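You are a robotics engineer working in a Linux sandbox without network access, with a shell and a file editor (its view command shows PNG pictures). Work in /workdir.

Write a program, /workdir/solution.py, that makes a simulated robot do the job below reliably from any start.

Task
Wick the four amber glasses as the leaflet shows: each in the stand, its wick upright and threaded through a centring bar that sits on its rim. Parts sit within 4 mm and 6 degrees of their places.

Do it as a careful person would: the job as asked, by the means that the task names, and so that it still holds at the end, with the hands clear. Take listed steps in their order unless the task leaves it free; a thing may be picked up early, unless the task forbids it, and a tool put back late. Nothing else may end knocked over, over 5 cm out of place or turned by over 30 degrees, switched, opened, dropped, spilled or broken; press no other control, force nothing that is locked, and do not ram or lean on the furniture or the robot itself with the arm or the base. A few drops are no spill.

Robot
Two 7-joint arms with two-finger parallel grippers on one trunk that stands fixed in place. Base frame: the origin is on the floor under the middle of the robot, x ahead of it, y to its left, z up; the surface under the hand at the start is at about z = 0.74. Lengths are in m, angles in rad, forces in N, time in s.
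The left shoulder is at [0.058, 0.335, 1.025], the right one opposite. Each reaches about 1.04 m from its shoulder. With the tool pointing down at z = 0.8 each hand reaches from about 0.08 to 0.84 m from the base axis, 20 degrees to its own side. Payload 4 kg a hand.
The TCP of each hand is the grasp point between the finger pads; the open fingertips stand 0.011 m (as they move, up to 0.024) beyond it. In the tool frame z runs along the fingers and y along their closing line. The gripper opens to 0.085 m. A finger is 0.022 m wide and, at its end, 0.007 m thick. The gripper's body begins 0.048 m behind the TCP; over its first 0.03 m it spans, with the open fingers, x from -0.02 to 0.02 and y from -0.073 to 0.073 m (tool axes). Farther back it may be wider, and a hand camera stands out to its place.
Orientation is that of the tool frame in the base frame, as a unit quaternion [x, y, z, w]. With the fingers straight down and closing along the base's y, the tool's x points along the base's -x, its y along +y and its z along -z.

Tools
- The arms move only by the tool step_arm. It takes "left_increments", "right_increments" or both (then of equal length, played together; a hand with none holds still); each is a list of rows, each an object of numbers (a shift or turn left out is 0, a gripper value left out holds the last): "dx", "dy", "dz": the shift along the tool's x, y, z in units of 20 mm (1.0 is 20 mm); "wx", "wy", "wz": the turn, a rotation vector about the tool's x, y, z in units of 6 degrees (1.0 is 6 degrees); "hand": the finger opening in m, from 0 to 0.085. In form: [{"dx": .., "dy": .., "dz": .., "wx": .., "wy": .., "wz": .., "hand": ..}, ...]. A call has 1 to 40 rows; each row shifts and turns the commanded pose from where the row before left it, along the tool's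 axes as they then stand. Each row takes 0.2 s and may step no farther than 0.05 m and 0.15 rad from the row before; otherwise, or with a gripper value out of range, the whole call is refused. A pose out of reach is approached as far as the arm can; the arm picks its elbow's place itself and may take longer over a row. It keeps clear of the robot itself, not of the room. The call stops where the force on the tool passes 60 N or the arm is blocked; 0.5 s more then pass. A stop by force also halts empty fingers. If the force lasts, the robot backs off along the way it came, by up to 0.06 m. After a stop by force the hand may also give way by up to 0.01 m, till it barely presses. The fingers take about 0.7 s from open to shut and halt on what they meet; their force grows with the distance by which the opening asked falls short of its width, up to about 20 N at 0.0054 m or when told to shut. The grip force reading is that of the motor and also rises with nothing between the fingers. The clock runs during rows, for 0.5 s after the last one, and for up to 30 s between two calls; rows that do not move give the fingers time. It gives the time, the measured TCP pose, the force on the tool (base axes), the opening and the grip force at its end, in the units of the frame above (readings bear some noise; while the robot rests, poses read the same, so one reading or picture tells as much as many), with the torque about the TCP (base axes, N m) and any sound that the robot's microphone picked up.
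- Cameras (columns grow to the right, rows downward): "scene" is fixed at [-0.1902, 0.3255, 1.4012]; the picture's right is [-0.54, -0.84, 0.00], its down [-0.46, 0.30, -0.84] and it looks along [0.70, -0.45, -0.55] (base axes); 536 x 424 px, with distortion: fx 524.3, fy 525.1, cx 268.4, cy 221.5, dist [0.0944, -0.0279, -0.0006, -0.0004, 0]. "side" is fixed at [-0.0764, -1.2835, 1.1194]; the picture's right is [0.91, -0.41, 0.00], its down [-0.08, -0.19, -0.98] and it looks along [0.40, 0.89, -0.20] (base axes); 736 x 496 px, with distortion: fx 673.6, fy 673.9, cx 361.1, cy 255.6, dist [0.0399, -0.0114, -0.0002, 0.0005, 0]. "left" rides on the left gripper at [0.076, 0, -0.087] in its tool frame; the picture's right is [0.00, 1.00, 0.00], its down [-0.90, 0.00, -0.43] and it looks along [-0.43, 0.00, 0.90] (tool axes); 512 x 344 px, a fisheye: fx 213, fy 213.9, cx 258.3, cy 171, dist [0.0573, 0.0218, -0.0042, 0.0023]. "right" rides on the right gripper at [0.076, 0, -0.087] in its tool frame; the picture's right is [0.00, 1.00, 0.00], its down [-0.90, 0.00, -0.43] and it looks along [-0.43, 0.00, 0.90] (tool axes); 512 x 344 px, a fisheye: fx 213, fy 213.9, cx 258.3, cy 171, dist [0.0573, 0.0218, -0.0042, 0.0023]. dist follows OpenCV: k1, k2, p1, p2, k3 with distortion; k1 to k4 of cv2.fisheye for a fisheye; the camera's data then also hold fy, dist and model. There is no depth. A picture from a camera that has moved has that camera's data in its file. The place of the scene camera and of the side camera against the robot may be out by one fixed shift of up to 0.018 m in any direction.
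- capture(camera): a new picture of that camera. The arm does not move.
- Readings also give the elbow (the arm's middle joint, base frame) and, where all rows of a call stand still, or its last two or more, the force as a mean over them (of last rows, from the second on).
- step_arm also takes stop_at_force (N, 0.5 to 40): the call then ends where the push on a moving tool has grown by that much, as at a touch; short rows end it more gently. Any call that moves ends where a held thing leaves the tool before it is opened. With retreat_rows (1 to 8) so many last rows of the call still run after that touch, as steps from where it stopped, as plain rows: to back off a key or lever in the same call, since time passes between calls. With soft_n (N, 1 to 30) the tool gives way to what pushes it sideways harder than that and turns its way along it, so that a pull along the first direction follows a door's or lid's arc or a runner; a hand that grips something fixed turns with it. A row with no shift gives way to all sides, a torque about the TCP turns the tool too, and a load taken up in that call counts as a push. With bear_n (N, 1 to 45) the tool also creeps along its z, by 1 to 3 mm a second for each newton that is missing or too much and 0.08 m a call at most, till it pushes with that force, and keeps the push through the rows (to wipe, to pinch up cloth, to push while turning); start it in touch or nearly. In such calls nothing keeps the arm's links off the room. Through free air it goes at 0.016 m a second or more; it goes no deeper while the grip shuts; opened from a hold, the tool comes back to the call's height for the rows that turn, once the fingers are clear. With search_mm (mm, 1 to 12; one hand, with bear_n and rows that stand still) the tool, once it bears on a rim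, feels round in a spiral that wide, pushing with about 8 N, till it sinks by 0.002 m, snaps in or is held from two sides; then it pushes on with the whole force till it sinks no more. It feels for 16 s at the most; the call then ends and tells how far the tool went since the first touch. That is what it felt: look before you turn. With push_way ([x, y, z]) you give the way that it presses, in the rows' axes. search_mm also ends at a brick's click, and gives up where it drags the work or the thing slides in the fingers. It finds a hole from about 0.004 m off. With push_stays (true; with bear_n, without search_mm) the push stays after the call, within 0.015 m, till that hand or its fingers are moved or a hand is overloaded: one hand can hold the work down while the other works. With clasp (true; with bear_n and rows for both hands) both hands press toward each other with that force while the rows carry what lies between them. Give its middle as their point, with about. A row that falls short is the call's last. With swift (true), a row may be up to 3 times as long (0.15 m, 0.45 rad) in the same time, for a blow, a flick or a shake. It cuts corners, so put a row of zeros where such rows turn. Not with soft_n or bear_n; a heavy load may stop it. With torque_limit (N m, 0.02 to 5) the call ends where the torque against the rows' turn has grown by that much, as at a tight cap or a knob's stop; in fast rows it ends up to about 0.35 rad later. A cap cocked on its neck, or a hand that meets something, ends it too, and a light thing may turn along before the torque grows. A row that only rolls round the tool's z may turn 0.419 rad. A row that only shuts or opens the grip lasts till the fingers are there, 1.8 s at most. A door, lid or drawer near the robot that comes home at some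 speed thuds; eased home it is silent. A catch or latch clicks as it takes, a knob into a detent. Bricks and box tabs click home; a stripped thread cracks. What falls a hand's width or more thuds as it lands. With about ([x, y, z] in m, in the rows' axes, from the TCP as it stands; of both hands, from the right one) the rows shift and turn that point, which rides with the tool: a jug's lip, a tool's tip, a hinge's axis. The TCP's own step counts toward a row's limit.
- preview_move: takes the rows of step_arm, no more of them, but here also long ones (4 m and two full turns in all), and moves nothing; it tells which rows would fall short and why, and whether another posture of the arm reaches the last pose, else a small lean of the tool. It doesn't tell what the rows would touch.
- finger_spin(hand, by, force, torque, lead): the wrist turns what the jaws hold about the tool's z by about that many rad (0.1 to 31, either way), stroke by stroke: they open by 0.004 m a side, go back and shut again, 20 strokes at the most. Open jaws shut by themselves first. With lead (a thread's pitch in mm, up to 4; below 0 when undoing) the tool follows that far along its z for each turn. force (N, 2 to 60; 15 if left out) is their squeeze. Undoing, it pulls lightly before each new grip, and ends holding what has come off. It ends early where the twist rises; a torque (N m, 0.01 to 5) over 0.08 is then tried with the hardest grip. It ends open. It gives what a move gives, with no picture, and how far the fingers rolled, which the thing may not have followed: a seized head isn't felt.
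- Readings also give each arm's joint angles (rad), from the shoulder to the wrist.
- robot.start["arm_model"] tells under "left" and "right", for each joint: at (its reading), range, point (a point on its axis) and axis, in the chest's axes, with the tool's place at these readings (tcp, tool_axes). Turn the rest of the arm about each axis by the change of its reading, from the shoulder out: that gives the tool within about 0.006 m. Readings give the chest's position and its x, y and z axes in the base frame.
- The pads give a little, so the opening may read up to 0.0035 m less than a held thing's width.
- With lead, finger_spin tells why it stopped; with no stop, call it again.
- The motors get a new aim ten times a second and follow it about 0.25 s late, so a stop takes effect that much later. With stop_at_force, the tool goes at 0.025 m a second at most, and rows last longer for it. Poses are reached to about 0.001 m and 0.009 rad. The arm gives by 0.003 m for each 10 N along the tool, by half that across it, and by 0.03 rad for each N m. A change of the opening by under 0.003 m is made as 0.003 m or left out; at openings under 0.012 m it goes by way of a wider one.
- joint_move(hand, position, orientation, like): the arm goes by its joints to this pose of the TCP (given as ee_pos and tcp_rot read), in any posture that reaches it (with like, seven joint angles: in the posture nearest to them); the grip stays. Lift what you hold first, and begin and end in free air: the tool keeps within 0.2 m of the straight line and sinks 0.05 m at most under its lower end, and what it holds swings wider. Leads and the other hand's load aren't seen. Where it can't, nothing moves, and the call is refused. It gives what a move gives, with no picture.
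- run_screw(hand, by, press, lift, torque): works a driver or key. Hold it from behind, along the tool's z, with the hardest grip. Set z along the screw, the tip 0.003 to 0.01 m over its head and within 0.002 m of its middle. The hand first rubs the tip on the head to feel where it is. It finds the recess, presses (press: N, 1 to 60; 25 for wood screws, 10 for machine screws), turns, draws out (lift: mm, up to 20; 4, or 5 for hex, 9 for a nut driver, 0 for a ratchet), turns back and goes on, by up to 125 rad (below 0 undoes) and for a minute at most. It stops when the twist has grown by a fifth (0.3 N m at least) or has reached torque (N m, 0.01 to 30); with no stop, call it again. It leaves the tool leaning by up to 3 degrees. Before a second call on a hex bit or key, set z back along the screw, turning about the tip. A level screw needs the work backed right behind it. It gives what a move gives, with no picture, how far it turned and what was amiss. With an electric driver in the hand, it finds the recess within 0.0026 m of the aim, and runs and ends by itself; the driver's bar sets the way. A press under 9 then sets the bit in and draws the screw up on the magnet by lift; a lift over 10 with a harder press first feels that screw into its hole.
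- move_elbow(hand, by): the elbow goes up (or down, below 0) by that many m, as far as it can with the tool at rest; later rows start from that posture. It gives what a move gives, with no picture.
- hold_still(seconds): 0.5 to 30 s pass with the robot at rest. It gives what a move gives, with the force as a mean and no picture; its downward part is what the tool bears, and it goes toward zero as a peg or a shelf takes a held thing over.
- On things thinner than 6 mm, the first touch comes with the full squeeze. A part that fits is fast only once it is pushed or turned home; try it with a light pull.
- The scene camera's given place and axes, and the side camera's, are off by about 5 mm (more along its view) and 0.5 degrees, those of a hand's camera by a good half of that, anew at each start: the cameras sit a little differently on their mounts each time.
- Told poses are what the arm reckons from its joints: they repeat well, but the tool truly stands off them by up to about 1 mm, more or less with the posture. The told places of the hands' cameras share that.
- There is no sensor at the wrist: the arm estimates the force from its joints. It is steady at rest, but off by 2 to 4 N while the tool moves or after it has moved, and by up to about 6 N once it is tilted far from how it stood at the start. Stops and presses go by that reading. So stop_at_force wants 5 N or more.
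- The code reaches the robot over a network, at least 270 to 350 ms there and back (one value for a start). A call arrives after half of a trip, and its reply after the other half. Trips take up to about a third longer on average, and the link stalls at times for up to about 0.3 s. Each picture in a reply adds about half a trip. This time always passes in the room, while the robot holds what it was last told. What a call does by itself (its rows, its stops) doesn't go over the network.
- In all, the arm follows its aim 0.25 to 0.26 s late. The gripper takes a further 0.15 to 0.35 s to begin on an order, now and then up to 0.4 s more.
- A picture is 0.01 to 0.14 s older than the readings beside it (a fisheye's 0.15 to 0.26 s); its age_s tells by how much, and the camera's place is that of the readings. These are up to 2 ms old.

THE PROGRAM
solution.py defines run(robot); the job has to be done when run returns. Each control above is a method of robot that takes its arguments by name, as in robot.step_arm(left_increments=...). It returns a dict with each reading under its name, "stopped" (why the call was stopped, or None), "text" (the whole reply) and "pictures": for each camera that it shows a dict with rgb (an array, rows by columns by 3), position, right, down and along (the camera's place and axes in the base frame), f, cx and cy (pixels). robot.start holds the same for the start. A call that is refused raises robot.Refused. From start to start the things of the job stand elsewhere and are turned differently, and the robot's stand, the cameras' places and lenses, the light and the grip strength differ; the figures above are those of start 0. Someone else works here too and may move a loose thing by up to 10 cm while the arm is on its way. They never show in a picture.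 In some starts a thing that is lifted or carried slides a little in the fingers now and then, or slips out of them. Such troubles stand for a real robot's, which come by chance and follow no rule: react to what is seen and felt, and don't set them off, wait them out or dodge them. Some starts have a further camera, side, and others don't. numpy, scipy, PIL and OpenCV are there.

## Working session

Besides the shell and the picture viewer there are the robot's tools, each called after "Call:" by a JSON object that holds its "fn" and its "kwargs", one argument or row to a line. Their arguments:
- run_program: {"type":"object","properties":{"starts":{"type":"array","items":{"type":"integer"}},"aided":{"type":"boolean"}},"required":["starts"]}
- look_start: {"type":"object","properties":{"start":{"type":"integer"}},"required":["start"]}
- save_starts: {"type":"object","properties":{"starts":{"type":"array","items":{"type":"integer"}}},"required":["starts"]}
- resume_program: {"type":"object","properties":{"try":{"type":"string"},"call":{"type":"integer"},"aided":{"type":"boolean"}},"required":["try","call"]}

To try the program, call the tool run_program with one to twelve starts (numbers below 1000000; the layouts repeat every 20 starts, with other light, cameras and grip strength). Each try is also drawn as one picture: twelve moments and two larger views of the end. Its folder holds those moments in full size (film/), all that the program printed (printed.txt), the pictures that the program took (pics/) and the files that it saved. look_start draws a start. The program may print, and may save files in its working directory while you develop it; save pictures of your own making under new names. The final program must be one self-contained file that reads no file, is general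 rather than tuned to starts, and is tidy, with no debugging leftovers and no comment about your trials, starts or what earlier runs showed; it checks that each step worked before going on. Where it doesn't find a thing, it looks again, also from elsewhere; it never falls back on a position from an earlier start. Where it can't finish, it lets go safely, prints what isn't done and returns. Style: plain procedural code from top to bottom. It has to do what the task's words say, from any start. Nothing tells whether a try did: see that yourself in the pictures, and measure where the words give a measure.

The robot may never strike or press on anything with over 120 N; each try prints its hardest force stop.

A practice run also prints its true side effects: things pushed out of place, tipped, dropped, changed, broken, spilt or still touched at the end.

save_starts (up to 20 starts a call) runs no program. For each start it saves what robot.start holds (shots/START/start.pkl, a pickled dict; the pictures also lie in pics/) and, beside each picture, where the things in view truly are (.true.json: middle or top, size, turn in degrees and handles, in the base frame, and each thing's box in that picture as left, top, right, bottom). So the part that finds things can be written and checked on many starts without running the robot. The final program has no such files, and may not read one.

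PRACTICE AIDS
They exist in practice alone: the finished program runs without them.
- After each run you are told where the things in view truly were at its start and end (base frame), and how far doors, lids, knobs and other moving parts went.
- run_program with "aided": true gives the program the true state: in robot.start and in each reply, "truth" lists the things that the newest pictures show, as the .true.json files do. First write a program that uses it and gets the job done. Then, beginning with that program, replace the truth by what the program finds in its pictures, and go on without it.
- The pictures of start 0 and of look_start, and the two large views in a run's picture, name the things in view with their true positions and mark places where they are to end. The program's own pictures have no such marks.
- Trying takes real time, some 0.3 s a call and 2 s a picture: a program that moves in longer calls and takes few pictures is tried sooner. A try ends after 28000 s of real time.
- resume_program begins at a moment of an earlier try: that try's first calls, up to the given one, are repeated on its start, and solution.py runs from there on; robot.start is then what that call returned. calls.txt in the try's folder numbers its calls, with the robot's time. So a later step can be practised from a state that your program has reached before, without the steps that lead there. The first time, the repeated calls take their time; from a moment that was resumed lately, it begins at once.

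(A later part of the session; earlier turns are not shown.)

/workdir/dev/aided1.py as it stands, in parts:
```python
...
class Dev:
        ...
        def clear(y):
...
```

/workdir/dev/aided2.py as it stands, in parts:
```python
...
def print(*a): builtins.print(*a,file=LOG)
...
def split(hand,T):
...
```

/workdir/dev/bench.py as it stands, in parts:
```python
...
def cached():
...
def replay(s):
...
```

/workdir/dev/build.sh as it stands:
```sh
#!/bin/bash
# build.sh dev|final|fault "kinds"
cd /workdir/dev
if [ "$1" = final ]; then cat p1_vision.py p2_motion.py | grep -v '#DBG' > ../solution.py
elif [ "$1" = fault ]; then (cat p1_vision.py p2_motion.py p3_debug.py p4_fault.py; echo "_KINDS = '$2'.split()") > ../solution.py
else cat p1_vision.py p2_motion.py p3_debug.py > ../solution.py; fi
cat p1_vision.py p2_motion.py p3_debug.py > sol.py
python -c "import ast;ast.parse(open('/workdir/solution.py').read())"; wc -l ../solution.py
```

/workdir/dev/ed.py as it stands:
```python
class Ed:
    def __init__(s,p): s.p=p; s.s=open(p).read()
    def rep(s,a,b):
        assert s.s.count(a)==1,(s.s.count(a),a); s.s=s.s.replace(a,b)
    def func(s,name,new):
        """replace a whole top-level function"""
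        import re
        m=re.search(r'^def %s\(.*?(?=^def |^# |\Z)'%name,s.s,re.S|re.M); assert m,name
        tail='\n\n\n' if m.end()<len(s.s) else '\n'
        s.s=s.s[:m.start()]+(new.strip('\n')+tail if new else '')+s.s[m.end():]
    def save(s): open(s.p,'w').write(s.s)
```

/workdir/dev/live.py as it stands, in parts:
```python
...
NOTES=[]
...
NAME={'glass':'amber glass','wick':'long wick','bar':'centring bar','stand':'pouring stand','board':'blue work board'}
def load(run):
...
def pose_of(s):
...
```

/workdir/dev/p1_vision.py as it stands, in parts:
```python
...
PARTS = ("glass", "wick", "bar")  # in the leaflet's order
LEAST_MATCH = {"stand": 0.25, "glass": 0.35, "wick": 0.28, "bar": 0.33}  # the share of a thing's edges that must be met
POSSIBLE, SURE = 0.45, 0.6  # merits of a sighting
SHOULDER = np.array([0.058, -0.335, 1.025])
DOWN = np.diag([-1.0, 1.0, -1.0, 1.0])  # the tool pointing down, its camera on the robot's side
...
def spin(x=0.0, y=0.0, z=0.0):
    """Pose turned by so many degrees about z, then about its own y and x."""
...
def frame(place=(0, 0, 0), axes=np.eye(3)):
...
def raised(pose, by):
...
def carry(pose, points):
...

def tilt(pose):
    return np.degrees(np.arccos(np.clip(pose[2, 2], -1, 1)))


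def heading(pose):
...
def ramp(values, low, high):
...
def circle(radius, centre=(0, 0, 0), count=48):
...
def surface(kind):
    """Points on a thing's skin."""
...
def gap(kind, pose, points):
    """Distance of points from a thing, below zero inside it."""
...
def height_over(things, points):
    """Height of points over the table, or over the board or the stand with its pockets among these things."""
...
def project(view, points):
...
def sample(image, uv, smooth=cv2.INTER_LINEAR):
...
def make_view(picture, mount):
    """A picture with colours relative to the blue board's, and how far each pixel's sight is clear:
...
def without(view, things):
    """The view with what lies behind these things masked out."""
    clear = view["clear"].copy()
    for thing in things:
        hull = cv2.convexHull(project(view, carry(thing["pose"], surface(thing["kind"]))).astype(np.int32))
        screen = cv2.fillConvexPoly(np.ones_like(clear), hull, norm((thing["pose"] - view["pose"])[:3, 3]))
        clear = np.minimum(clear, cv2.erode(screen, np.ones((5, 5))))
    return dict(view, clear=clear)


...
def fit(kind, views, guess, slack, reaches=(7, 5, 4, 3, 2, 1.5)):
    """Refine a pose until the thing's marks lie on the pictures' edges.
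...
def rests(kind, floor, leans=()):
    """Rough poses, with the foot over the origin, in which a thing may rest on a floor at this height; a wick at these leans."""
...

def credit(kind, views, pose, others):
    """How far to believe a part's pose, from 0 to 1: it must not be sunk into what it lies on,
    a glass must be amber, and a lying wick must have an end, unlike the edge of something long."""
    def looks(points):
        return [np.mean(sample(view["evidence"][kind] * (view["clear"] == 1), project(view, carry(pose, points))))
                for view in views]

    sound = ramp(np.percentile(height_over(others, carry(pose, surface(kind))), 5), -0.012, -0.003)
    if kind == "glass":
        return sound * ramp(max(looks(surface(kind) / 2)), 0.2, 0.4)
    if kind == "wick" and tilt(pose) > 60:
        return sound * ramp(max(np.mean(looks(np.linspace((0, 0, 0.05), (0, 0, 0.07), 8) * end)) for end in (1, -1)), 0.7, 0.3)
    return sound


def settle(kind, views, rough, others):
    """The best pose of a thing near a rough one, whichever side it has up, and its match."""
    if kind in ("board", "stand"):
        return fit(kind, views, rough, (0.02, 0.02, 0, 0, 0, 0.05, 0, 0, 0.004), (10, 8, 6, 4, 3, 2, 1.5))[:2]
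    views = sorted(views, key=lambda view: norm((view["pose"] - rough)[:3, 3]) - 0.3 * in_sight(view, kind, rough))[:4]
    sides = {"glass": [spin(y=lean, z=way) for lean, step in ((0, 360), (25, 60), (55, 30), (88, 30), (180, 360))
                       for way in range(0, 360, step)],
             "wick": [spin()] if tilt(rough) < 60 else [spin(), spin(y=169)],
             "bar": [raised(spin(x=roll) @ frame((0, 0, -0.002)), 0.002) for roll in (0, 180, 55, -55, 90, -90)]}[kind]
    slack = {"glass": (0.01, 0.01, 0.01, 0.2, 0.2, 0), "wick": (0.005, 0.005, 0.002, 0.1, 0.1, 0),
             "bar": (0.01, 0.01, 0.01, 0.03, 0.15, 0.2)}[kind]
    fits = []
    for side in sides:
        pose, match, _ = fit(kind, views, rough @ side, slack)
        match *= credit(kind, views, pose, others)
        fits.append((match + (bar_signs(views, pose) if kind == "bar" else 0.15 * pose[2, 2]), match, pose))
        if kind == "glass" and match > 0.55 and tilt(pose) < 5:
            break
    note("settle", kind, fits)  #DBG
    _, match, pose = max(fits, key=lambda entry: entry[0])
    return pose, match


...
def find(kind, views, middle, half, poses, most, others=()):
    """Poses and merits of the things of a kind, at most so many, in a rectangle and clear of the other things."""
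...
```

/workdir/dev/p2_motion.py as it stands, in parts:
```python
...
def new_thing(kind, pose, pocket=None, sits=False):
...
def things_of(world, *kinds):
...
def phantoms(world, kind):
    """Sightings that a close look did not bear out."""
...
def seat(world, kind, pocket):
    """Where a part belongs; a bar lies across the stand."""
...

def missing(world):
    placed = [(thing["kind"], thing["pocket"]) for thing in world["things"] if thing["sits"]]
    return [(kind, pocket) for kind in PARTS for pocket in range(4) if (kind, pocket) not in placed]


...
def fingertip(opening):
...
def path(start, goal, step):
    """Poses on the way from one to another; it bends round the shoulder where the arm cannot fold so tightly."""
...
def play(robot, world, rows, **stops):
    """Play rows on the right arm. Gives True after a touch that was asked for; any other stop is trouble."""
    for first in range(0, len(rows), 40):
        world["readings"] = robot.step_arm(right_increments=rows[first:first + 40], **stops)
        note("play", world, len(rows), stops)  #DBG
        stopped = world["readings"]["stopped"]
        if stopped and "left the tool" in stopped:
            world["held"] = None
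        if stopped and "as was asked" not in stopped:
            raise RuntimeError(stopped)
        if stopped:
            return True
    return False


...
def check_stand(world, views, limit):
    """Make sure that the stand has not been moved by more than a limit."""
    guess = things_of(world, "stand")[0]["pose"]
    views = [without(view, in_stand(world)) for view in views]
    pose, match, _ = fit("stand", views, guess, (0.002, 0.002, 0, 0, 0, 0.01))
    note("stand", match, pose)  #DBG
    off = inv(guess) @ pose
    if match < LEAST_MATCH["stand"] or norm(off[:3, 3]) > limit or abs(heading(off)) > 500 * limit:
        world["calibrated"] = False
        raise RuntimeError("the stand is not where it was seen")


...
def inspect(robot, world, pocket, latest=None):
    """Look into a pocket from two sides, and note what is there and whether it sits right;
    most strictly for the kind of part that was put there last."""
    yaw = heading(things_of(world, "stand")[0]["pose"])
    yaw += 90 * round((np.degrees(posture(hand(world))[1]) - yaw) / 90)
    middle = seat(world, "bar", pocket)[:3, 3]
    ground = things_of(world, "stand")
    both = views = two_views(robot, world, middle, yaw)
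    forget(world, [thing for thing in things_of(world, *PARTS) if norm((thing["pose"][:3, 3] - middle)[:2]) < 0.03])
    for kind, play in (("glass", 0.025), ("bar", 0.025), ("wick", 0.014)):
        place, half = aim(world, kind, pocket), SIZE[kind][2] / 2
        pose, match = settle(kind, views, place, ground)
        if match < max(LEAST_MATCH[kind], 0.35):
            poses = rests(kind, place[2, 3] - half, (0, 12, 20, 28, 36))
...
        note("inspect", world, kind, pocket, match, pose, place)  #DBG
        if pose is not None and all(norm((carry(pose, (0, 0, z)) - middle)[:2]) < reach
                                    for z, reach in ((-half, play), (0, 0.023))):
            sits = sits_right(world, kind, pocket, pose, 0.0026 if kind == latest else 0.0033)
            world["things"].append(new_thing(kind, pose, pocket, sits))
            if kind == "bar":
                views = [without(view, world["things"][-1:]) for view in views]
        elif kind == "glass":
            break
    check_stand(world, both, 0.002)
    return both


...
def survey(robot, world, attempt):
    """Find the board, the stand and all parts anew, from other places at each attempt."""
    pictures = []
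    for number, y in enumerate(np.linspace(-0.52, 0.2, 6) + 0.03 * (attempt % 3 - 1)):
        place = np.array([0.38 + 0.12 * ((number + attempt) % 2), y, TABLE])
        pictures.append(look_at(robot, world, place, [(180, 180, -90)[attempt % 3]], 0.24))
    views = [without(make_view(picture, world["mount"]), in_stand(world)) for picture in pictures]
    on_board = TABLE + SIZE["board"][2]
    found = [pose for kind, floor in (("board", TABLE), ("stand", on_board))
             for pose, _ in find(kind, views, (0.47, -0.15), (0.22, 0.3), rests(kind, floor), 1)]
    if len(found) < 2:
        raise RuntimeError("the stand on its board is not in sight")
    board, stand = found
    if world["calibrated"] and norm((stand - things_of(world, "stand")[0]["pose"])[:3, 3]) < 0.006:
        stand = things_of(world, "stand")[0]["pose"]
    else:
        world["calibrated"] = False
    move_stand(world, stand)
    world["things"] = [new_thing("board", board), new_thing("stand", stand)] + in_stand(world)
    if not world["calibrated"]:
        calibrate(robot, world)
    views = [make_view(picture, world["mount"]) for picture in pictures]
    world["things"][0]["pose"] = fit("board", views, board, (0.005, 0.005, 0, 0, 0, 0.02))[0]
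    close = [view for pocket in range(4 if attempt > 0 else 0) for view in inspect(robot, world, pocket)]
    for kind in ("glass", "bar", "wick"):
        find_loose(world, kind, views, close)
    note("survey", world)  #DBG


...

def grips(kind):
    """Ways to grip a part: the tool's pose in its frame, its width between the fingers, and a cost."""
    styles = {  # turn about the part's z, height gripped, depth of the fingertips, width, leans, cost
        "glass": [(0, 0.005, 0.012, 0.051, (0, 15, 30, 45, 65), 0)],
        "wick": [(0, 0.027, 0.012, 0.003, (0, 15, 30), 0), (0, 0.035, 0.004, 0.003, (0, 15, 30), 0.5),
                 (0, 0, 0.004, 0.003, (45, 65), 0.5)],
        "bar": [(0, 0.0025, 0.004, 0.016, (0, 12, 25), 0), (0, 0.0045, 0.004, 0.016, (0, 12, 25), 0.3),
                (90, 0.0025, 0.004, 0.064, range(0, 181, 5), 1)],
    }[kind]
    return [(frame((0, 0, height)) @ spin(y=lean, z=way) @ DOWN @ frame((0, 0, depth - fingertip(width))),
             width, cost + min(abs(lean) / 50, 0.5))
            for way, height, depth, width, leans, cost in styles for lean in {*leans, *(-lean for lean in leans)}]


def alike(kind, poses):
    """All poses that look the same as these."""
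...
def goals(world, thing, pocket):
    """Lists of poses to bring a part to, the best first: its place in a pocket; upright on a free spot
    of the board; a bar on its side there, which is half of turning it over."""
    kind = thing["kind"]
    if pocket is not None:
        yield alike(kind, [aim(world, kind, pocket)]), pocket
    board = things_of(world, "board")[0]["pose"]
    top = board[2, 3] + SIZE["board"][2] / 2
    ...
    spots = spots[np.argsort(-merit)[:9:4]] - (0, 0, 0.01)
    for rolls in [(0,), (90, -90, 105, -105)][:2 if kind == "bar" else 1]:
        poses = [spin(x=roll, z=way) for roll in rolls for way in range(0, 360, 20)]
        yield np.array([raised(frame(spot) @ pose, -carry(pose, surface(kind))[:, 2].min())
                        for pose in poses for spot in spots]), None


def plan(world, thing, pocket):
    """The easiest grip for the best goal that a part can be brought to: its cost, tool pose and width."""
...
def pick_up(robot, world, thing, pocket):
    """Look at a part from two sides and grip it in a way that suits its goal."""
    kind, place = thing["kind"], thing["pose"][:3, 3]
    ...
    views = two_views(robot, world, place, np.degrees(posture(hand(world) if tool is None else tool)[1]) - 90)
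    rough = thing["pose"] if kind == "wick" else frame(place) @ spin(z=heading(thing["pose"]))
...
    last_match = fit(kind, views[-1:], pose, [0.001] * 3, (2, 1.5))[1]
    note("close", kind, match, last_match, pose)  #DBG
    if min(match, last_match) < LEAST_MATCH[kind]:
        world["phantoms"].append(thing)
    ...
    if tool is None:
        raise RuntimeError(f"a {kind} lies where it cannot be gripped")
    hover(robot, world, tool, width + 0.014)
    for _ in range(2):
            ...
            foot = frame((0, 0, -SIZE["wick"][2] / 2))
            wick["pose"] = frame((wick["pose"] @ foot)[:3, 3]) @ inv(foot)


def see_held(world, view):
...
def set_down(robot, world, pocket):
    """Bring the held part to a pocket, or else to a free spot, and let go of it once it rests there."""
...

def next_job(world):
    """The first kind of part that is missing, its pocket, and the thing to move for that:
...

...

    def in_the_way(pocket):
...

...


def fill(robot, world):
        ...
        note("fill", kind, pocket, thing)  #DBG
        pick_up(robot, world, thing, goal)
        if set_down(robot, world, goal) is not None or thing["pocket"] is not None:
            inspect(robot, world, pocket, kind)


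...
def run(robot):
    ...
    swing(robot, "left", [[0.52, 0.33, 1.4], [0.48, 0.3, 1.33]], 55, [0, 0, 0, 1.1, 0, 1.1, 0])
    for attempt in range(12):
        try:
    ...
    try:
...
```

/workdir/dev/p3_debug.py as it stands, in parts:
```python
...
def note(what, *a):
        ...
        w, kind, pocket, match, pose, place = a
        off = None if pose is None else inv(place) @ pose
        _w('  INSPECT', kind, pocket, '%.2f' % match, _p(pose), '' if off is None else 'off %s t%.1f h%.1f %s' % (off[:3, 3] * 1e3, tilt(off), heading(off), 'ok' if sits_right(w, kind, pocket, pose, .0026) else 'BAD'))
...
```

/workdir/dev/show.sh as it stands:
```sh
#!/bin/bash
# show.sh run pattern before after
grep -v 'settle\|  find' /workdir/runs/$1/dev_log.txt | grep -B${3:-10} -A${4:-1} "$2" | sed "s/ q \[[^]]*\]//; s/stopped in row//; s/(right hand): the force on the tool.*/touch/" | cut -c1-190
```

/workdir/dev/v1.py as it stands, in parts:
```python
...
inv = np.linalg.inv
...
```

View /workdir/v/a.png

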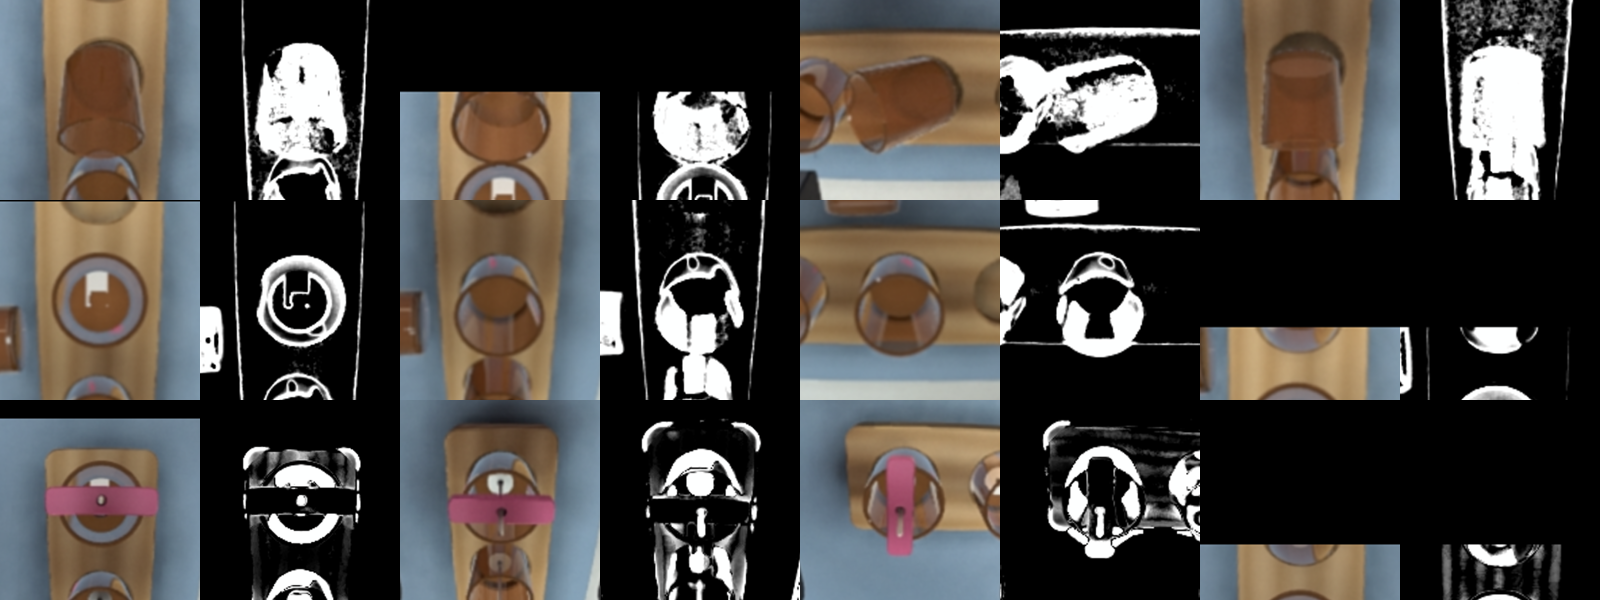

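```bash
cd /workdir/dev; cat > /tmp/e.py <<'E'
import sys; sys.path.insert(0,'/workdir/dev')
from ed import Ed
e=Ed('/workdir/dev/p1_vision.py')
e.func('credit','''def credit(kind, views, pose, others):
    """How far to believe a part's pose, from 0 to 1: it must not be sunk into what it lies on,
    and a lying wick must have two ends, unlike the edge of something long."""
    sound = ramp(np.percentile(height_over(others, carry(pose, surface(kind))), 5), -0.012, -0.003)
    if kind != "wick" or tilt(pose) < 60:
        return sound
    beyond = carry(pose, [np.linspace((0, 0, 0.05), (0, 0, 0.07), 8) * end for end in (1, -1)])
    goes_on = [sample(view["evidence"][kind] * (view["clear"] == 1), project(view, beyond)) for view in views]
    return sound * ramp(np.mean(goes_on, axis=(0, 2)).max(), 0.7, 0.3)
''')
i=e.s.index('    sides = {"glass"'); j=e.s.index('    slack = {"glass"')
e.s=e.s[:i]+e.s[j:]
e.rep('''def settle(''','''def guesses(kind, rough):
    """Ways in which a part may truly lie about a rough pose, the most likely first."""
    level = frame(rough[:3, 3]) @ spin(z=heading(rough))
    if kind == "glass":
        leans = ((0, 360, 0), (25, 60, 0), (55, 30, 0), (55, 30, 0.012), (88, 30, 0), (180, 360, 0))
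        return [level @ spin(y=lean, z=way) @ frame((0, 0, shift)) for lean, step, shift in leans for way in range(0, 360, step)]
    if kind == "bar":
        return [level @ raised(spin(x=roll) @ frame((0, 0, -0.002)), 0.002) for roll in (0, 180, 55, -55, 90, -90)]
    poses = [rough] + [rough @ frame(shift) for shift in circle(0.006, count=6)]
    if tilt(rough) > 60:
        ends = (rough, rough @ spin(y=180), frame(rough[:3, 3]) @ spin(z=180) @ frame(axes=rough[:3, :3]))
        poses += [end @ frame((0, 0, shift)) for end in ends for shift in np.linspace(-0.024, 0.024, 7)]
    return poses


def settle(''')
e.rep('''    for side in sides:
        pose, match, _ = fit(kind, views, rough @ side, slack)
''','''    for guess in guesses(kind, rough):
        pose, match, _ = fit(kind, views, guess, slack, (11, 7, 5, 4, 3, 2, 1.5)[kind != "glass" or not fits:])
''')
e.rep('''        if kind == "glass" and match > 0.55 and tilt(pose) < 5:''','''        if kind != "bar" and match > 0.5 and tilt(pose) < 5:''')
e.rep('POSSIBLE, SURE = 0.45, 0.6','POSSIBLE, SURE = 0.42, 0.6')
e.rep('''LEAST_MATCH = {"stand": 0.25, "glass": 0.35, "wick": 0.28, "bar": 0.33}  # the share of a thing's edges that must be met''',
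'''LEAST_MATCH = 0.35  # the share of a part's edges that a close look must show''')
e.save()
e=Ed('/workdir/dev/p2_motion.py')
e.rep('match < LEAST_MATCH["stand"]','match < 0.25')
e.rep('''        if match < max(LEAST_MATCH[kind], 0.35):
            poses = rests(kind, place[2, 3] - half, (0, 12, 20, 28, 36))
            pose, match = (find(kind, views, middle, 0.8 * play, poses, 1, ground + phantoms(world, kind)) + [(None, 0)])[0]
''','''        if match < LEAST_MATCH:
            poses = rests(kind, place[2, 3] - half, (0, 12, 20, 28, 36))
            for rough, _ in find(kind, views, middle, 0.8 * play, poses, 1, ground + phantoms(world, kind)):
                pose, match = settle(kind, views, rough, ground)
''')
e.rep('''        if pose is not None and all(norm((carry(pose, (0, 0, z)) - middle)[:2]) < reach
                                    for z, reach in ((-half, play), (0, 0.023))):''','''        if match > LEAST_MATCH and all(norm((carry(pose, (0, 0, z)) - middle)[:2]) < reach
                                       for z, reach in ((-half, play), (0, 0.023))):''')
e.rep('''    rough = thing["pose"] if kind == "wick" else frame(place) @ spin(z=heading(thing["pose"]))
    pose, match = settle(kind, views, rough, world["things"])''','''    pose, match = settle(kind, views, thing["pose"], world["things"])''')
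e.rep('if min(match, last_match) < LEAST_MATCH[kind]:','if match < LEAST_MATCH or last_match < 0.8 * LEAST_MATCH:')
e.save()
e=Ed('/workdir/dev/p3_debug.py')
e.rep('''        off = None if pose is None else inv(place) @ pose''','''        if match < LEAST_MATCH: pose = None
        off = None if pose is None else inv(place) @ pose''')
e.save()
E
python /tmp/e.py; ./build.sh dev
cat > t_close2.py <<'E'
from live import *
import os, multiprocessing as mp
cv2.setNumThreads(1)
def job(run):
    L,M,P=load(run); out=[]; pics=[]; rng=np.random.default_rng(0); seen=set()
    T0=[t for n in sorted(P)[:6] for t in P[n][1]]
    G=[new_thing(k,frame(t['centre'])@spin(z=t['yaw'])) for k in ('board','stand') for t in [[t for t in T0 if t['name']==NAME[k]][0]]]
    for line in open('/workdir/runs/%s/dev_log.txt'%run):
        if line.startswith('      pic'): pics.append(int(line.split()[1]))
        if line.startswith('FILL'): kind=line.split()[3]; at=pose_of(re.search(r'\(.*\)',line)[0])[:3,3]
        if line.startswith('  CLOSE') and kind!='wick':
            t=min([t for t in P[pics[-1]][1] if t['name']==NAME[kind]],key=lambda t:norm(t['centre']-at),default=None)
            if t is None or norm(t['centre']-at)>.03 or (t['tilt']<5 and t['centre'][2]<(.78 if kind=='glass' else .76)): continue
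            V=[make_view(P[n][0],M) for n in pics[-2:]]
            rough=frame(t['centre']+rng.normal(0,.003,3))@spin(z=t['yaw']+rng.normal(0,4))
            NOTES.clear(); pose,m=settle(kind,V,rough,G)
            alt=max([f[0] for f in NOTES[0][2] if f[2][:3,2]@pose[:3,2]<.8]+[0])-max(f[0] for f in NOTES[0][2])
            out.append('%s%s t%d>%.0f %.1fmm %.2f (%.2f)'%(kind[0],pics[-1],t['tilt'],tilt(pose),norm(pose[:3,3]-t['centre'])*1e3,m,alt))
    return run[-3:]+': '+' | '.join(out)
with mp.Pool(2) as p: print('\n'.join(p.map(job,[os.path.basename(d) for d in sorted(glob.glob('/workdir/runs/'+sys.argv[1]))],1)))
E
export OMP_NUM_THREADS=1 OPENBLAS_NUM_THREADS=1; python t_close2.py '015*'
```

```text
1146 ../solution.py
140: g120 t0>1 0.7mm 0.67 (-0.82)
141: b290 t180>179 0.9mm 0.71 (-0.16) | b324 t180>177 0.8mm 0.68 (-0.11) | b434 t90>91 0.7mm 0.59 (-0.08)
142: g195 t22>21 0.9mm 0.58 (-0.41) | b431 t15>17 0.9mm 0.70 (-0.11) | b449 t90>90 0.5mm 0.63 (-0.07) | b483 t90>90 1.6mm 0.63 (-0.05) | b518 t90>89 0.6mm 0.69 (-0.10) | b553 t90>89 0.9mm 0.72 (-0.07) | b587 t90>91 1.9mm 0.56 (-0.09) | b621 t90>91 1.3mm 0.62 (-0.06) | b656 t90>89 1.0mm 0.64 (-0.05)
143: g122 t88>90 2.5mm 0.65 (-0.16) | g177 t180>179 2.2mm 0.61 (-0.09) | g258 t180>179 2.1mm 0.59 (-0.06) | g311 t180>179 3.0mm 0.57 (-0.06) | g345 t180>179 2.3mm 0.65 (-0.14) | g459 t180>177 3.4mm 0.64 (-0.13) | g493 t180>177 2.7mm 0.55 (-0.03)
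144: g210 t88>89 1.5mm 0.69 (-0.19) | g244 t88>86 2.2mm 0.64 (-0.16) | g278 t88>90 1.6mm 0.69 (-0.18) | g313 t88>88 1.4mm 0.76 (-0.21) | g347 t88>87 2.1mm 0.66 (-0.15) | g381 t88>90 1.5mm 0.69 (-0.20) | g415 t88>87 2.2mm 0.67 (-0.16) | g449 t88>89 1.5mm 0.72 (-0.22) | g483 t88>86 2.2mm 0.67 (-0.16)
145: g104 t60>63 2.5mm 0.54 (-0.22) | g235 t53>53 1.0mm 0.44 (-0.16) | g331 t53>55 2.5mm 0.49 (-0.24) | b652 t90>91 1.8mm 0.64 (-0.09) | b665 t90>91 1.5mm 0.60 (-0.06)
146: g86 t17>16 0.9mm 0.72 (-0.56)
147: g68 t0>1 1.4mm 0.60 (-0.75) | g122 t25>23 1.3mm 0.67 (-0.46)
148: g110 t19>18 1.4mm 0.70 (-0.49) | b659 t180>178 1.6mm 0.69 (-0.17) | b693 t180>178 1.3mm 0.69 (-0.21)
149: g156 t88>87 1.9mm 0.63 (-0.12)
150: g104 t58>57 2.9mm 0.50 (-0.26) | g197 t63>63 2.5mm 0.50 (-0.25) | g231 t63>58 3.2mm 0.44 (-0.21) | g265 t63>58 2.5mm 0.44 (-0.17) | g299 t63>58 2.9mm 0.44 (-0.18) | g333 t63>58 2.7mm 0.45 (-0.18) | g367 t63>64 2.3mm 0.48 (-0.21) | g401 t63>58 2.8mm 0.45 (-0.17) | g435 t63>62 2.0mm 0.49 (-0.24) | g469 t88>87 2.1mm 0.66 (-0.15)
151: 
```

```bash
cd /workdir/dev; export OMP_NUM_THREADS=1 OPENBLAS_NUM_THREADS=1; time timeout 570 python bench.py 142: 143:145 144: 145: 147: 149: 150: 140:2 151:2
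```

```text
142:123 9s  OFF bar [-176 -330 756] t0: 4mm t171
143:145 68s  OFF glass [-123 -278 777] t180: 8mm t65; OFF bar [102 -321 752] t15: 4mm t56
144:87 54s  MISS wick [36 -214 792] t0; FALSE wick [6 -172 792] t5 pNone
144:248 65s  MISS wick [36 -214 792] t0; FALSE wick [29 -179 824] t89 pNone
149:126 9s  OFF glass [-82 14 774] t88: 2mm t84
150:235 50s  OFF glass [-10 116 796] t63: 4mm t52
34 of 40 clean
real	7m9.411s
user	14m1.342s
sys	0m2.919s
```

```bash
cd /workdir; for r in 142 148 150; do grep -B2 "TROUBLE the arm fell" runs/015_start$r/dev_log.txt | grep -v "^--" | cut -c1-330; done; for r in 148 149; do dev/show.sh 015_start$r "TROUBLE the fingers did not" 5 0; done; dev/show.sh 015_start145 "TROUBLE the glass is not seen" 8 0 | head -10
```

```text
  HELD glass 0.17 slid [ 0.  -0.  10.8] [-0.  -1.5  0. ] (0.5158 -0.1264 0.8250 t1 h-45) 0.14 0.15 0.17 0.12 0.16 0.16 0.09 0.13 0.18 0.19
   m112 3 (0.5174 -0.1311 0.8529 yaw-45 lean0) err [ 1.3 -4.  -4.3] w 0.0496 F [0.7, 2.1, 0.9] q [-0.1  0.9 -1.   1.6  0.8  1.1  1.3] t250 
TROUBLE the arm fell short of its goal
   m157 5 (0.3318 0.0494 0.8460 yaw-90 lean1) err [-0.5  0.4 -0.1] w 0.0509 F [1.8, 1.1, -1.0] q [ 0.4  0.8 -0.9  1.7  0.7  1.   0. ] t345 
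   m158 12 (0.5163 -0.1236 0.8549 yaw-89 lean1) err [-2.6  7.   8.8] w 0.0512 F [-5.3, 8.6, 13.2] q [-0.1  0.9 -0.9  1.6  0.7  1.1  0.6] t348 
TROUBLE the arm fell short of its goal
   m72 5 (0.2995 -0.0030 0.8465 yaw-180 lean1) err [-0.7  0.5  0.6] w 0.0503 F [1.2, 1.0, -0.2] q [ 0.6  0.6 -0.5  1.9  0.3  0.8 -1.2] t174 
   m73 14 (0.4758 -0.2880 0.8600 yaw-180 lean2) err [ 6.2  0.1 14.1] w 0.0491 F [2.3, 2.6, 24.0] q [-0.2  0.5 -0.5  1.9  0.4  0.8 -0.4] t178 
TROUBLE the arm fell short of its goal
   m473 5 (0.3188 0.0404 0.8442 yaw39 lean22) err [-0.2 -0.2  0.1] w 0.0507 F [-1.2, -1.1, -1.0] q [ 0.3  0.9 -1.3  2.1  1.5  1.1  1.5] t1031 
   m474 36 (0.4607 -0.0505 0.8499 yaw-180 lean66) err [0.3 2.2 5.8] w 0.0495 F [-2.1, 1.6, 6.9] q [ 0.6  1.1 -0.8  2.3  2.1  1.8 -2.9] t1039 
TROUBLE the arm fell short of its goal
  CLOSE bar 0.80 0.82 (0.2976 -0.4071 0.7557 t1 h24)
  PLAN 1.06 (0.3010 -0.4055 0.7772 yaw-156 lean11) 0.016
   m584 5 (0.3014 -0.4052 0.8093 yaw-156 lean11) err [0.4 0.3 0.1] w 0.0296 F [0.5, 0.9, 3.1] t1336 
   m585 9 (0.3010 -0.4055 0.7778 yaw-156 lean11) err [-0.   0.   0.6] w 0.0296 F [-0.2, -1.7, 2.0] t1339 
   m586 3 (0.3010 -0.4057 0.7780 yaw-156 lean11) err  w 0.0095 F [-0.1, -1.6, 2.0] t1341 
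TROUBLE the fingers did not close on the bar
  CLOSE bar 0.69 0.70 (0.2491 -0.4036 0.7557 t1 h66)
  PLAN 1.95 (0.2535 -0.4058 0.7714 yaw-203 lean20) 0.064
   m393 5 (0.2532 -0.4058 0.7950 yaw-203 lean20) err [-0.3 -0.  -0.4] w 0.0784 F [-0.3, 2.0, 1.5] t858 
   m394 7 (0.2532 -0.4058 0.7710 yaw-204 lean20) err [-0.3 -0.  -0.4] w 0.0784 F [0.0, 1.9, 1.1] t860 
   m395 3 (0.2532 -0.4061 0.7714 yaw-204 lean20) err  w 0.0576 F [-0.2, 1.5, 1.6] t862 
TROUBLE the fingers did not close on the bar
   m139 5 (0.4625 0.1995 0.8388 yaw-90 lean1) err [-0.2  0.   0.5] w 0.0651 F [-0.7, -1.4, 0.6] t324 
   m140 13 (0.4628 0.1996 0.7903 yaw-90 lean1) err [ 0.1  0.1 -0. ] w 0.0651 F [0.4, -1.1, 2.9] t328 
   m141 3 (0.4628 0.1996 0.7911 yaw-90 lean1) err  w 0.0513 F [-0.1, -0.2, 1.3] t330 
   m142 5 (0.4626 0.1997 0.8469 yaw-90 lean1) err [-0.2  0.1 -0.2] w 0.0513 F [0.3, -1.8, -0.4] t332 
   m143 14 (0.4669 -0.1281 0.8484 yaw-90 lean1) err [-1.1  2.3  1.3] w 0.0513 F [1.6, 3.4, 2.6] t336 
      pic 144
      stand 0.52 (0.4680 -0.1696 0.7627 t0 h90)
  HELD glass 0.12 slid [ 0.1 -0.   0.5] [-0.1 -1.7  0. ] (0.4668 -0.1279 0.8336 t1 h-90) 0.12 0.10 0.09 0.09 0.08 0.08 0.09 0.15 0.16 0.15
TROUBLE the glass is not seen between the fingers
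--
```

```bash
cd /workdir/dev; cat > /tmp/e.py <<'E'
import sys; sys.path.insert(0,'/workdir/dev')
from ed import Ed
e=Ed('/workdir/dev/p1_vision.py')
e.rep('else 0.15 * pose[2, 2])','else 0.1 * pose[2, 2])')
e.rep('''        return [level @ raised(spin(x=roll) @ frame((0, 0, -0.002)), 0.002) for roll in (0, 180, 55, -55, 90, -90)]''',
'''        return [level @ raised(spin(x=roll, y=pitch) @ frame((0, 0, -0.002)), 0.002)
                for pitch in (0, 30, -30, 55, -55) for roll in (0, 180, 55, -55, 90, -90)]''')
e.rep('''        if kind != "bar" and match > 0.5 and tilt(pose) < 5:
            break
''','''        if (len(fits) == 6 and max(entry[1] for entry in fits) > 0.5) if kind == "bar" else (match > 0.5 and tilt(pose) < 5):
            break
''')
e.save()
e=Ed('/workdir/dev/p2_motion.py')
e.func('grips','''def grips(kind):
    """Ways to grip a part: the tool's pose in its frame, its width between the fingers, and a cost."""
    styles = {  # height gripped, turn of the tool, depth of the fingertips, width, leans, cost
        "glass": [(0.005, spin(), 0.012, 0.051, (0, 15, 30, 45, 65), 0),
                  (0, spin(), 0.008, 0.05, (90, 115, 135, 155, 180), 1)],
        "wick": [(0.027, spin(), 0.012, 0.003, (0, 15, 30), 0), (0.035, spin(), 0.004, 0.003, (0, 15, 30), 0.5)]
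        + [(height, spin(), 0.004, 0.003, (45, 65, 90, 115), 0.5 + 15 * abs(height)) for height in (-0.02, 0, 0.018, 0.035)],
        "bar": [(0.0025, spin(), 0.004, 0.016, (0, 12, 25), 0), (0.0045, spin(), 0.004, 0.016, (0, 12, 25), 0.3),
                (0.0025, spin(z=90), 0.004, 0.064, range(0, 181, 5), 1), (0.0025, spin(), 0.004, 0.016, (160, 180), 1)]
        + [(0.0025, spin(x=roll), 0.004, 0.009, (0, 20), 1) for roll in (90, -90)],
    }[kind]
    return [(raised(way, height) @ spin(y=lean) @ DOWN @ frame((0, 0, depth - fingertip(width))),
             width, cost + min(abs(lean) / 50, 0.5))
            for height, way, depth, width, leans, cost in styles for lean in {*leans, *(-lean for lean in leans)}]
''')
e.rep('''    """Lists of poses to bring a part to, the best first: its place in a pocket; upright on a free spot
    of the board; a bar on its side there, which is half of turning it over."""''','''    """Lists of poses to bring a part to, the best first: its place in a pocket, or else a free spot of the board,
    where it is upright, on its side or upside down; the next grip then takes it a step further."""''')
e.rep('''    for rolls in [(0,), (90, -90, 105, -105)][:2 if kind == "bar" else 1]:
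        poses = [spin(x=roll, z=way) for roll in rolls for way in range(0, 360, 20)]
        yield np.array([raised(frame(spot) @ pose, -carry(pose, surface(kind))[:, 2].min())
                        for pose in poses for spot in spots]), None''','''    for rolls in {"glass": ([0], [87], [180]), "wick": ([0], [96]), "bar": ([0], [90, 105], [180])}[kind]:
        step = 20 if kind == "bar" else 45 if rolls[0] % 180 else 360
        poses = [spin(x=roll, z=way) for roll in rolls for way in range(0, 360, step)]
        yield alike(kind, [raised(frame(spot) @ pose, -carry(pose, surface(kind))[:, 2].min())
                           for pose in poses for spot in spots]), None''')
e.rep('''    """Look at a part from two sides and grip it in a way that suits its goal."""''','''    """Look at a part from two sides and grip it in a way that suits its goal. Gives False if there is no such way."""''')
e.rep('''        raise RuntimeError(f"a {kind} lies where it cannot be gripped")
''','''        return False
''')
e.rep('''            wick["pose"] = frame((wick["pose"] @ foot)[:3, 3]) @ inv(foot)
''','''            wick["pose"] = frame((wick["pose"] @ foot)[:3, 3]) @ inv(foot)
    return True
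''')
e.func('next_job','''def in_the_way(world, kind, pocket):
    """What has to come off a pocket before a part can go there, the topmost last."""
    inside = [thing for above in PARTS[PARTS.index(kind):] for thing in things_of(world, above) if thing["pocket"] == pocket]
    return inside + [thing for thing in loose(world, *PARTS)
                     if gap("glass", seat(world, "glass", pocket), carry(thing["pose"], surface(thing["kind"]))).min() < 0.003]


def next_job(world):
    """The first kind of part that is missing, a pocket for it, and the thing to move for that.

    Pockets with something in the way come first, then the farthest, so that parts are carried over empty ones.
    """
    kind = missing(world)[0][0]
    places = {pocket: seat(world, kind, pocket) for lacking, pocket in missing(world) if lacking == kind}
    parts = loose(world, kind)
    pocket = max(places, key=lambda pocket: (len(in_the_way(world, kind, pocket)),
                                             sum(apart(part["pose"], places[pocket]) for part in parts)))
    if in_the_way(world, kind, pocket):
        return kind, pocket, in_the_way(world, kind, pocket)[-1]
    if not parts:
        world["phantoms"] = []
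        raise RuntimeError(f"a {kind} is not in sight")
    return kind, pocket, min(parts, key=lambda part: plan(world, part, pocket)[0] + 5 * apart(part["pose"], places[pocket]))


def make_room(robot, world, thing):
    """Move the nearest loose part away from one that cannot be gripped."""
    near = [other for other in loose(world, *PARTS) if other is not thing and apart(other["pose"], thing["pose"]) < 0.1]
    for other in sorted(near, key=lambda other: apart(other["pose"], thing["pose"])):
        if pick_up(robot, world, other, None):
            set_down(robot, world, None)
            return
    raise RuntimeError(f"a {thing['kind']} lies where it cannot be gripped")
''')
e.rep('''        pick_up(robot, world, thing, goal)
        if set_down(''','''        if not pick_up(robot, world, thing, goal):
            make_room(robot, world, thing)
        elif set_down(''')
e.rep('''def missing(''','''def loose(world, *kinds):
    return [thing for thing in things_of(world, *kinds) if thing["pocket"] is None]


def missing(''')
e.rep('for attempt in range(12)','for attempt in range(16)')
e.rep('norm((thing["pose"] - view["pose"])[:3, 3])','X') if 0 else None
e.save()
e=Ed('/workdir/dev/p1_vision.py')
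e.rep('''def tilt(''','''def apart(pose, other):
    return norm((pose - other)[:3, 3])


def tilt(''')
e.rep('norm((thing["pose"] - view["pose"])[:3, 3])','apart(thing["pose"], view["pose"])')
e.rep('norm((view["pose"] - rough)[:3, 3])','apart(view["pose"], rough)')
e.save()
e=Ed('/workdir/dev/p2_motion.py')
e.rep('norm((stand - things_of(world, "stand")[0]["pose"])[:3, 3])','apart(stand, things_of(world, "stand")[0]["pose"])')
e.save()
E
python /tmp/e.py; ./build.sh dev
cat > t_plan2.py <<'E'
from bench import *
cv2.setNumThreads(1)
S={'%s:%d'%(s['run'][-3:],s['n']):s for s in cached()}
def job(name):
    f='/workdir/v/w_%s.pkl'%name
    if os.path.exists(f): w=pickle.load(open(f,'rb'))
    else: w=replay(S[name]); pickle.dump(w,open(f,'wb'))
    O=S[name]['stand'][:3,3]*[1,1,0]; out=[]
    for th in things_of(w,*PARTS):
        if th['sits'] or (tilt(th['pose'])<8 and th['pose'][2,3]<{'glass':.785,'wick':.8,'bar':.765}[th['kind']]): continue
        ps=[p for k,p in missing(w) if k==th['kind']]
        p=min(ps,key=lambda p:apart(seat(w,th['kind'],p),th['pose']))
        t0=time.process_time(); c,tool,width=plan(w,th,p); t0=time.process_time()-t0
        s='%s %s t%.0f: %.1f %.0fs'%(th['kind'],np.round((th['pose'][:3,3]-O)*1e3).astype(int),tilt(th['pose']),c,t0)
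        if tool is not None:
            g=inv(th['pose'])@tool; s+=' w%.0f lean%.0f rel%.0f h%.0f'%(width*1e3,180-tilt(tool),180-tilt(g),carry(g,(0,0,fingertip(width)-.004))[2]*1e3)
        out.append(s)
    return name+' '+' | '.join(out)
with mp.Pool(2) as p: print('\n'.join(p.map(job,sys.argv[1:],1)))
E
python - <<'E'
import sys; sys.path.insert(0,'/workdir/dev')
from bench import *
print(' '.join('%s:%d'%(s['run'][-3:],s['n']) for s in cached()))
E
```

```text
1173 ../solution.py
140:51 140:90 140:221 140:259 140:312 140:346 141:51 141:126 141:184 141:260 141:294 142:75 142:123 142:165 142:295 142:352 142:453 142:487 143:74 143:145 143:198 143:228 143:281 143:365 143:395 144:38 144:87 144:162 144:214 144:248 145:74 145:108 145:152 145:205 145:239 145:283 145:348 145:423 145:498 145:586 146:56 146:205 146:248 146:323 147:38 147:167 147:235 147:265 148:38 148:80 148:228 148:301 148:335 148:494 148:590 148:663 149:74 149:126 149:238 149:313 149:399 150:74 150:108 150:201 150:235 151:51 151:90 151:201 151:271 151:305
```

```bash
cd /workdir; ls dev; wc -l dev/p*.py solution.py
```

```text
aided1.py
aided2.py
bench.py
brief.sh
build.sh
data.py
ed.py
head.py
lib.py
live.py
motion0.py
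p1_old.py
p1_v15.py
p1_vision.py
p2_motion.py
p2_v15.py
p3_debug.py
p4_fault.py
show.sh
sol.py
t2.py
t3.py
t4.py
t_a.py
t_close.py
t_close2.py
t_col.py
t_drops.py
t_ev.py
t_geo.py
t_geo2.py
t_glass.py
t_held.py
t_hue.py
t_insp.py
t_insp2.py
t_insp3.py
t_one.py
t_plan.py
t_plan2.py
t_rod.py
t_show.py
t_slide.py
t_stand.py
t_stand2.py
t_survey.py
v1.py
v2.py
   376 dev/p1_old.py
   407 dev/p1_v15.py
   466 dev/p1_vision.py
   637 dev/p2_motion.py
   606 dev/p2_v15.py
    70 dev/p3_debug.py
    21 dev/p4_fault.py
  1173 solution.py
  3756 total
```

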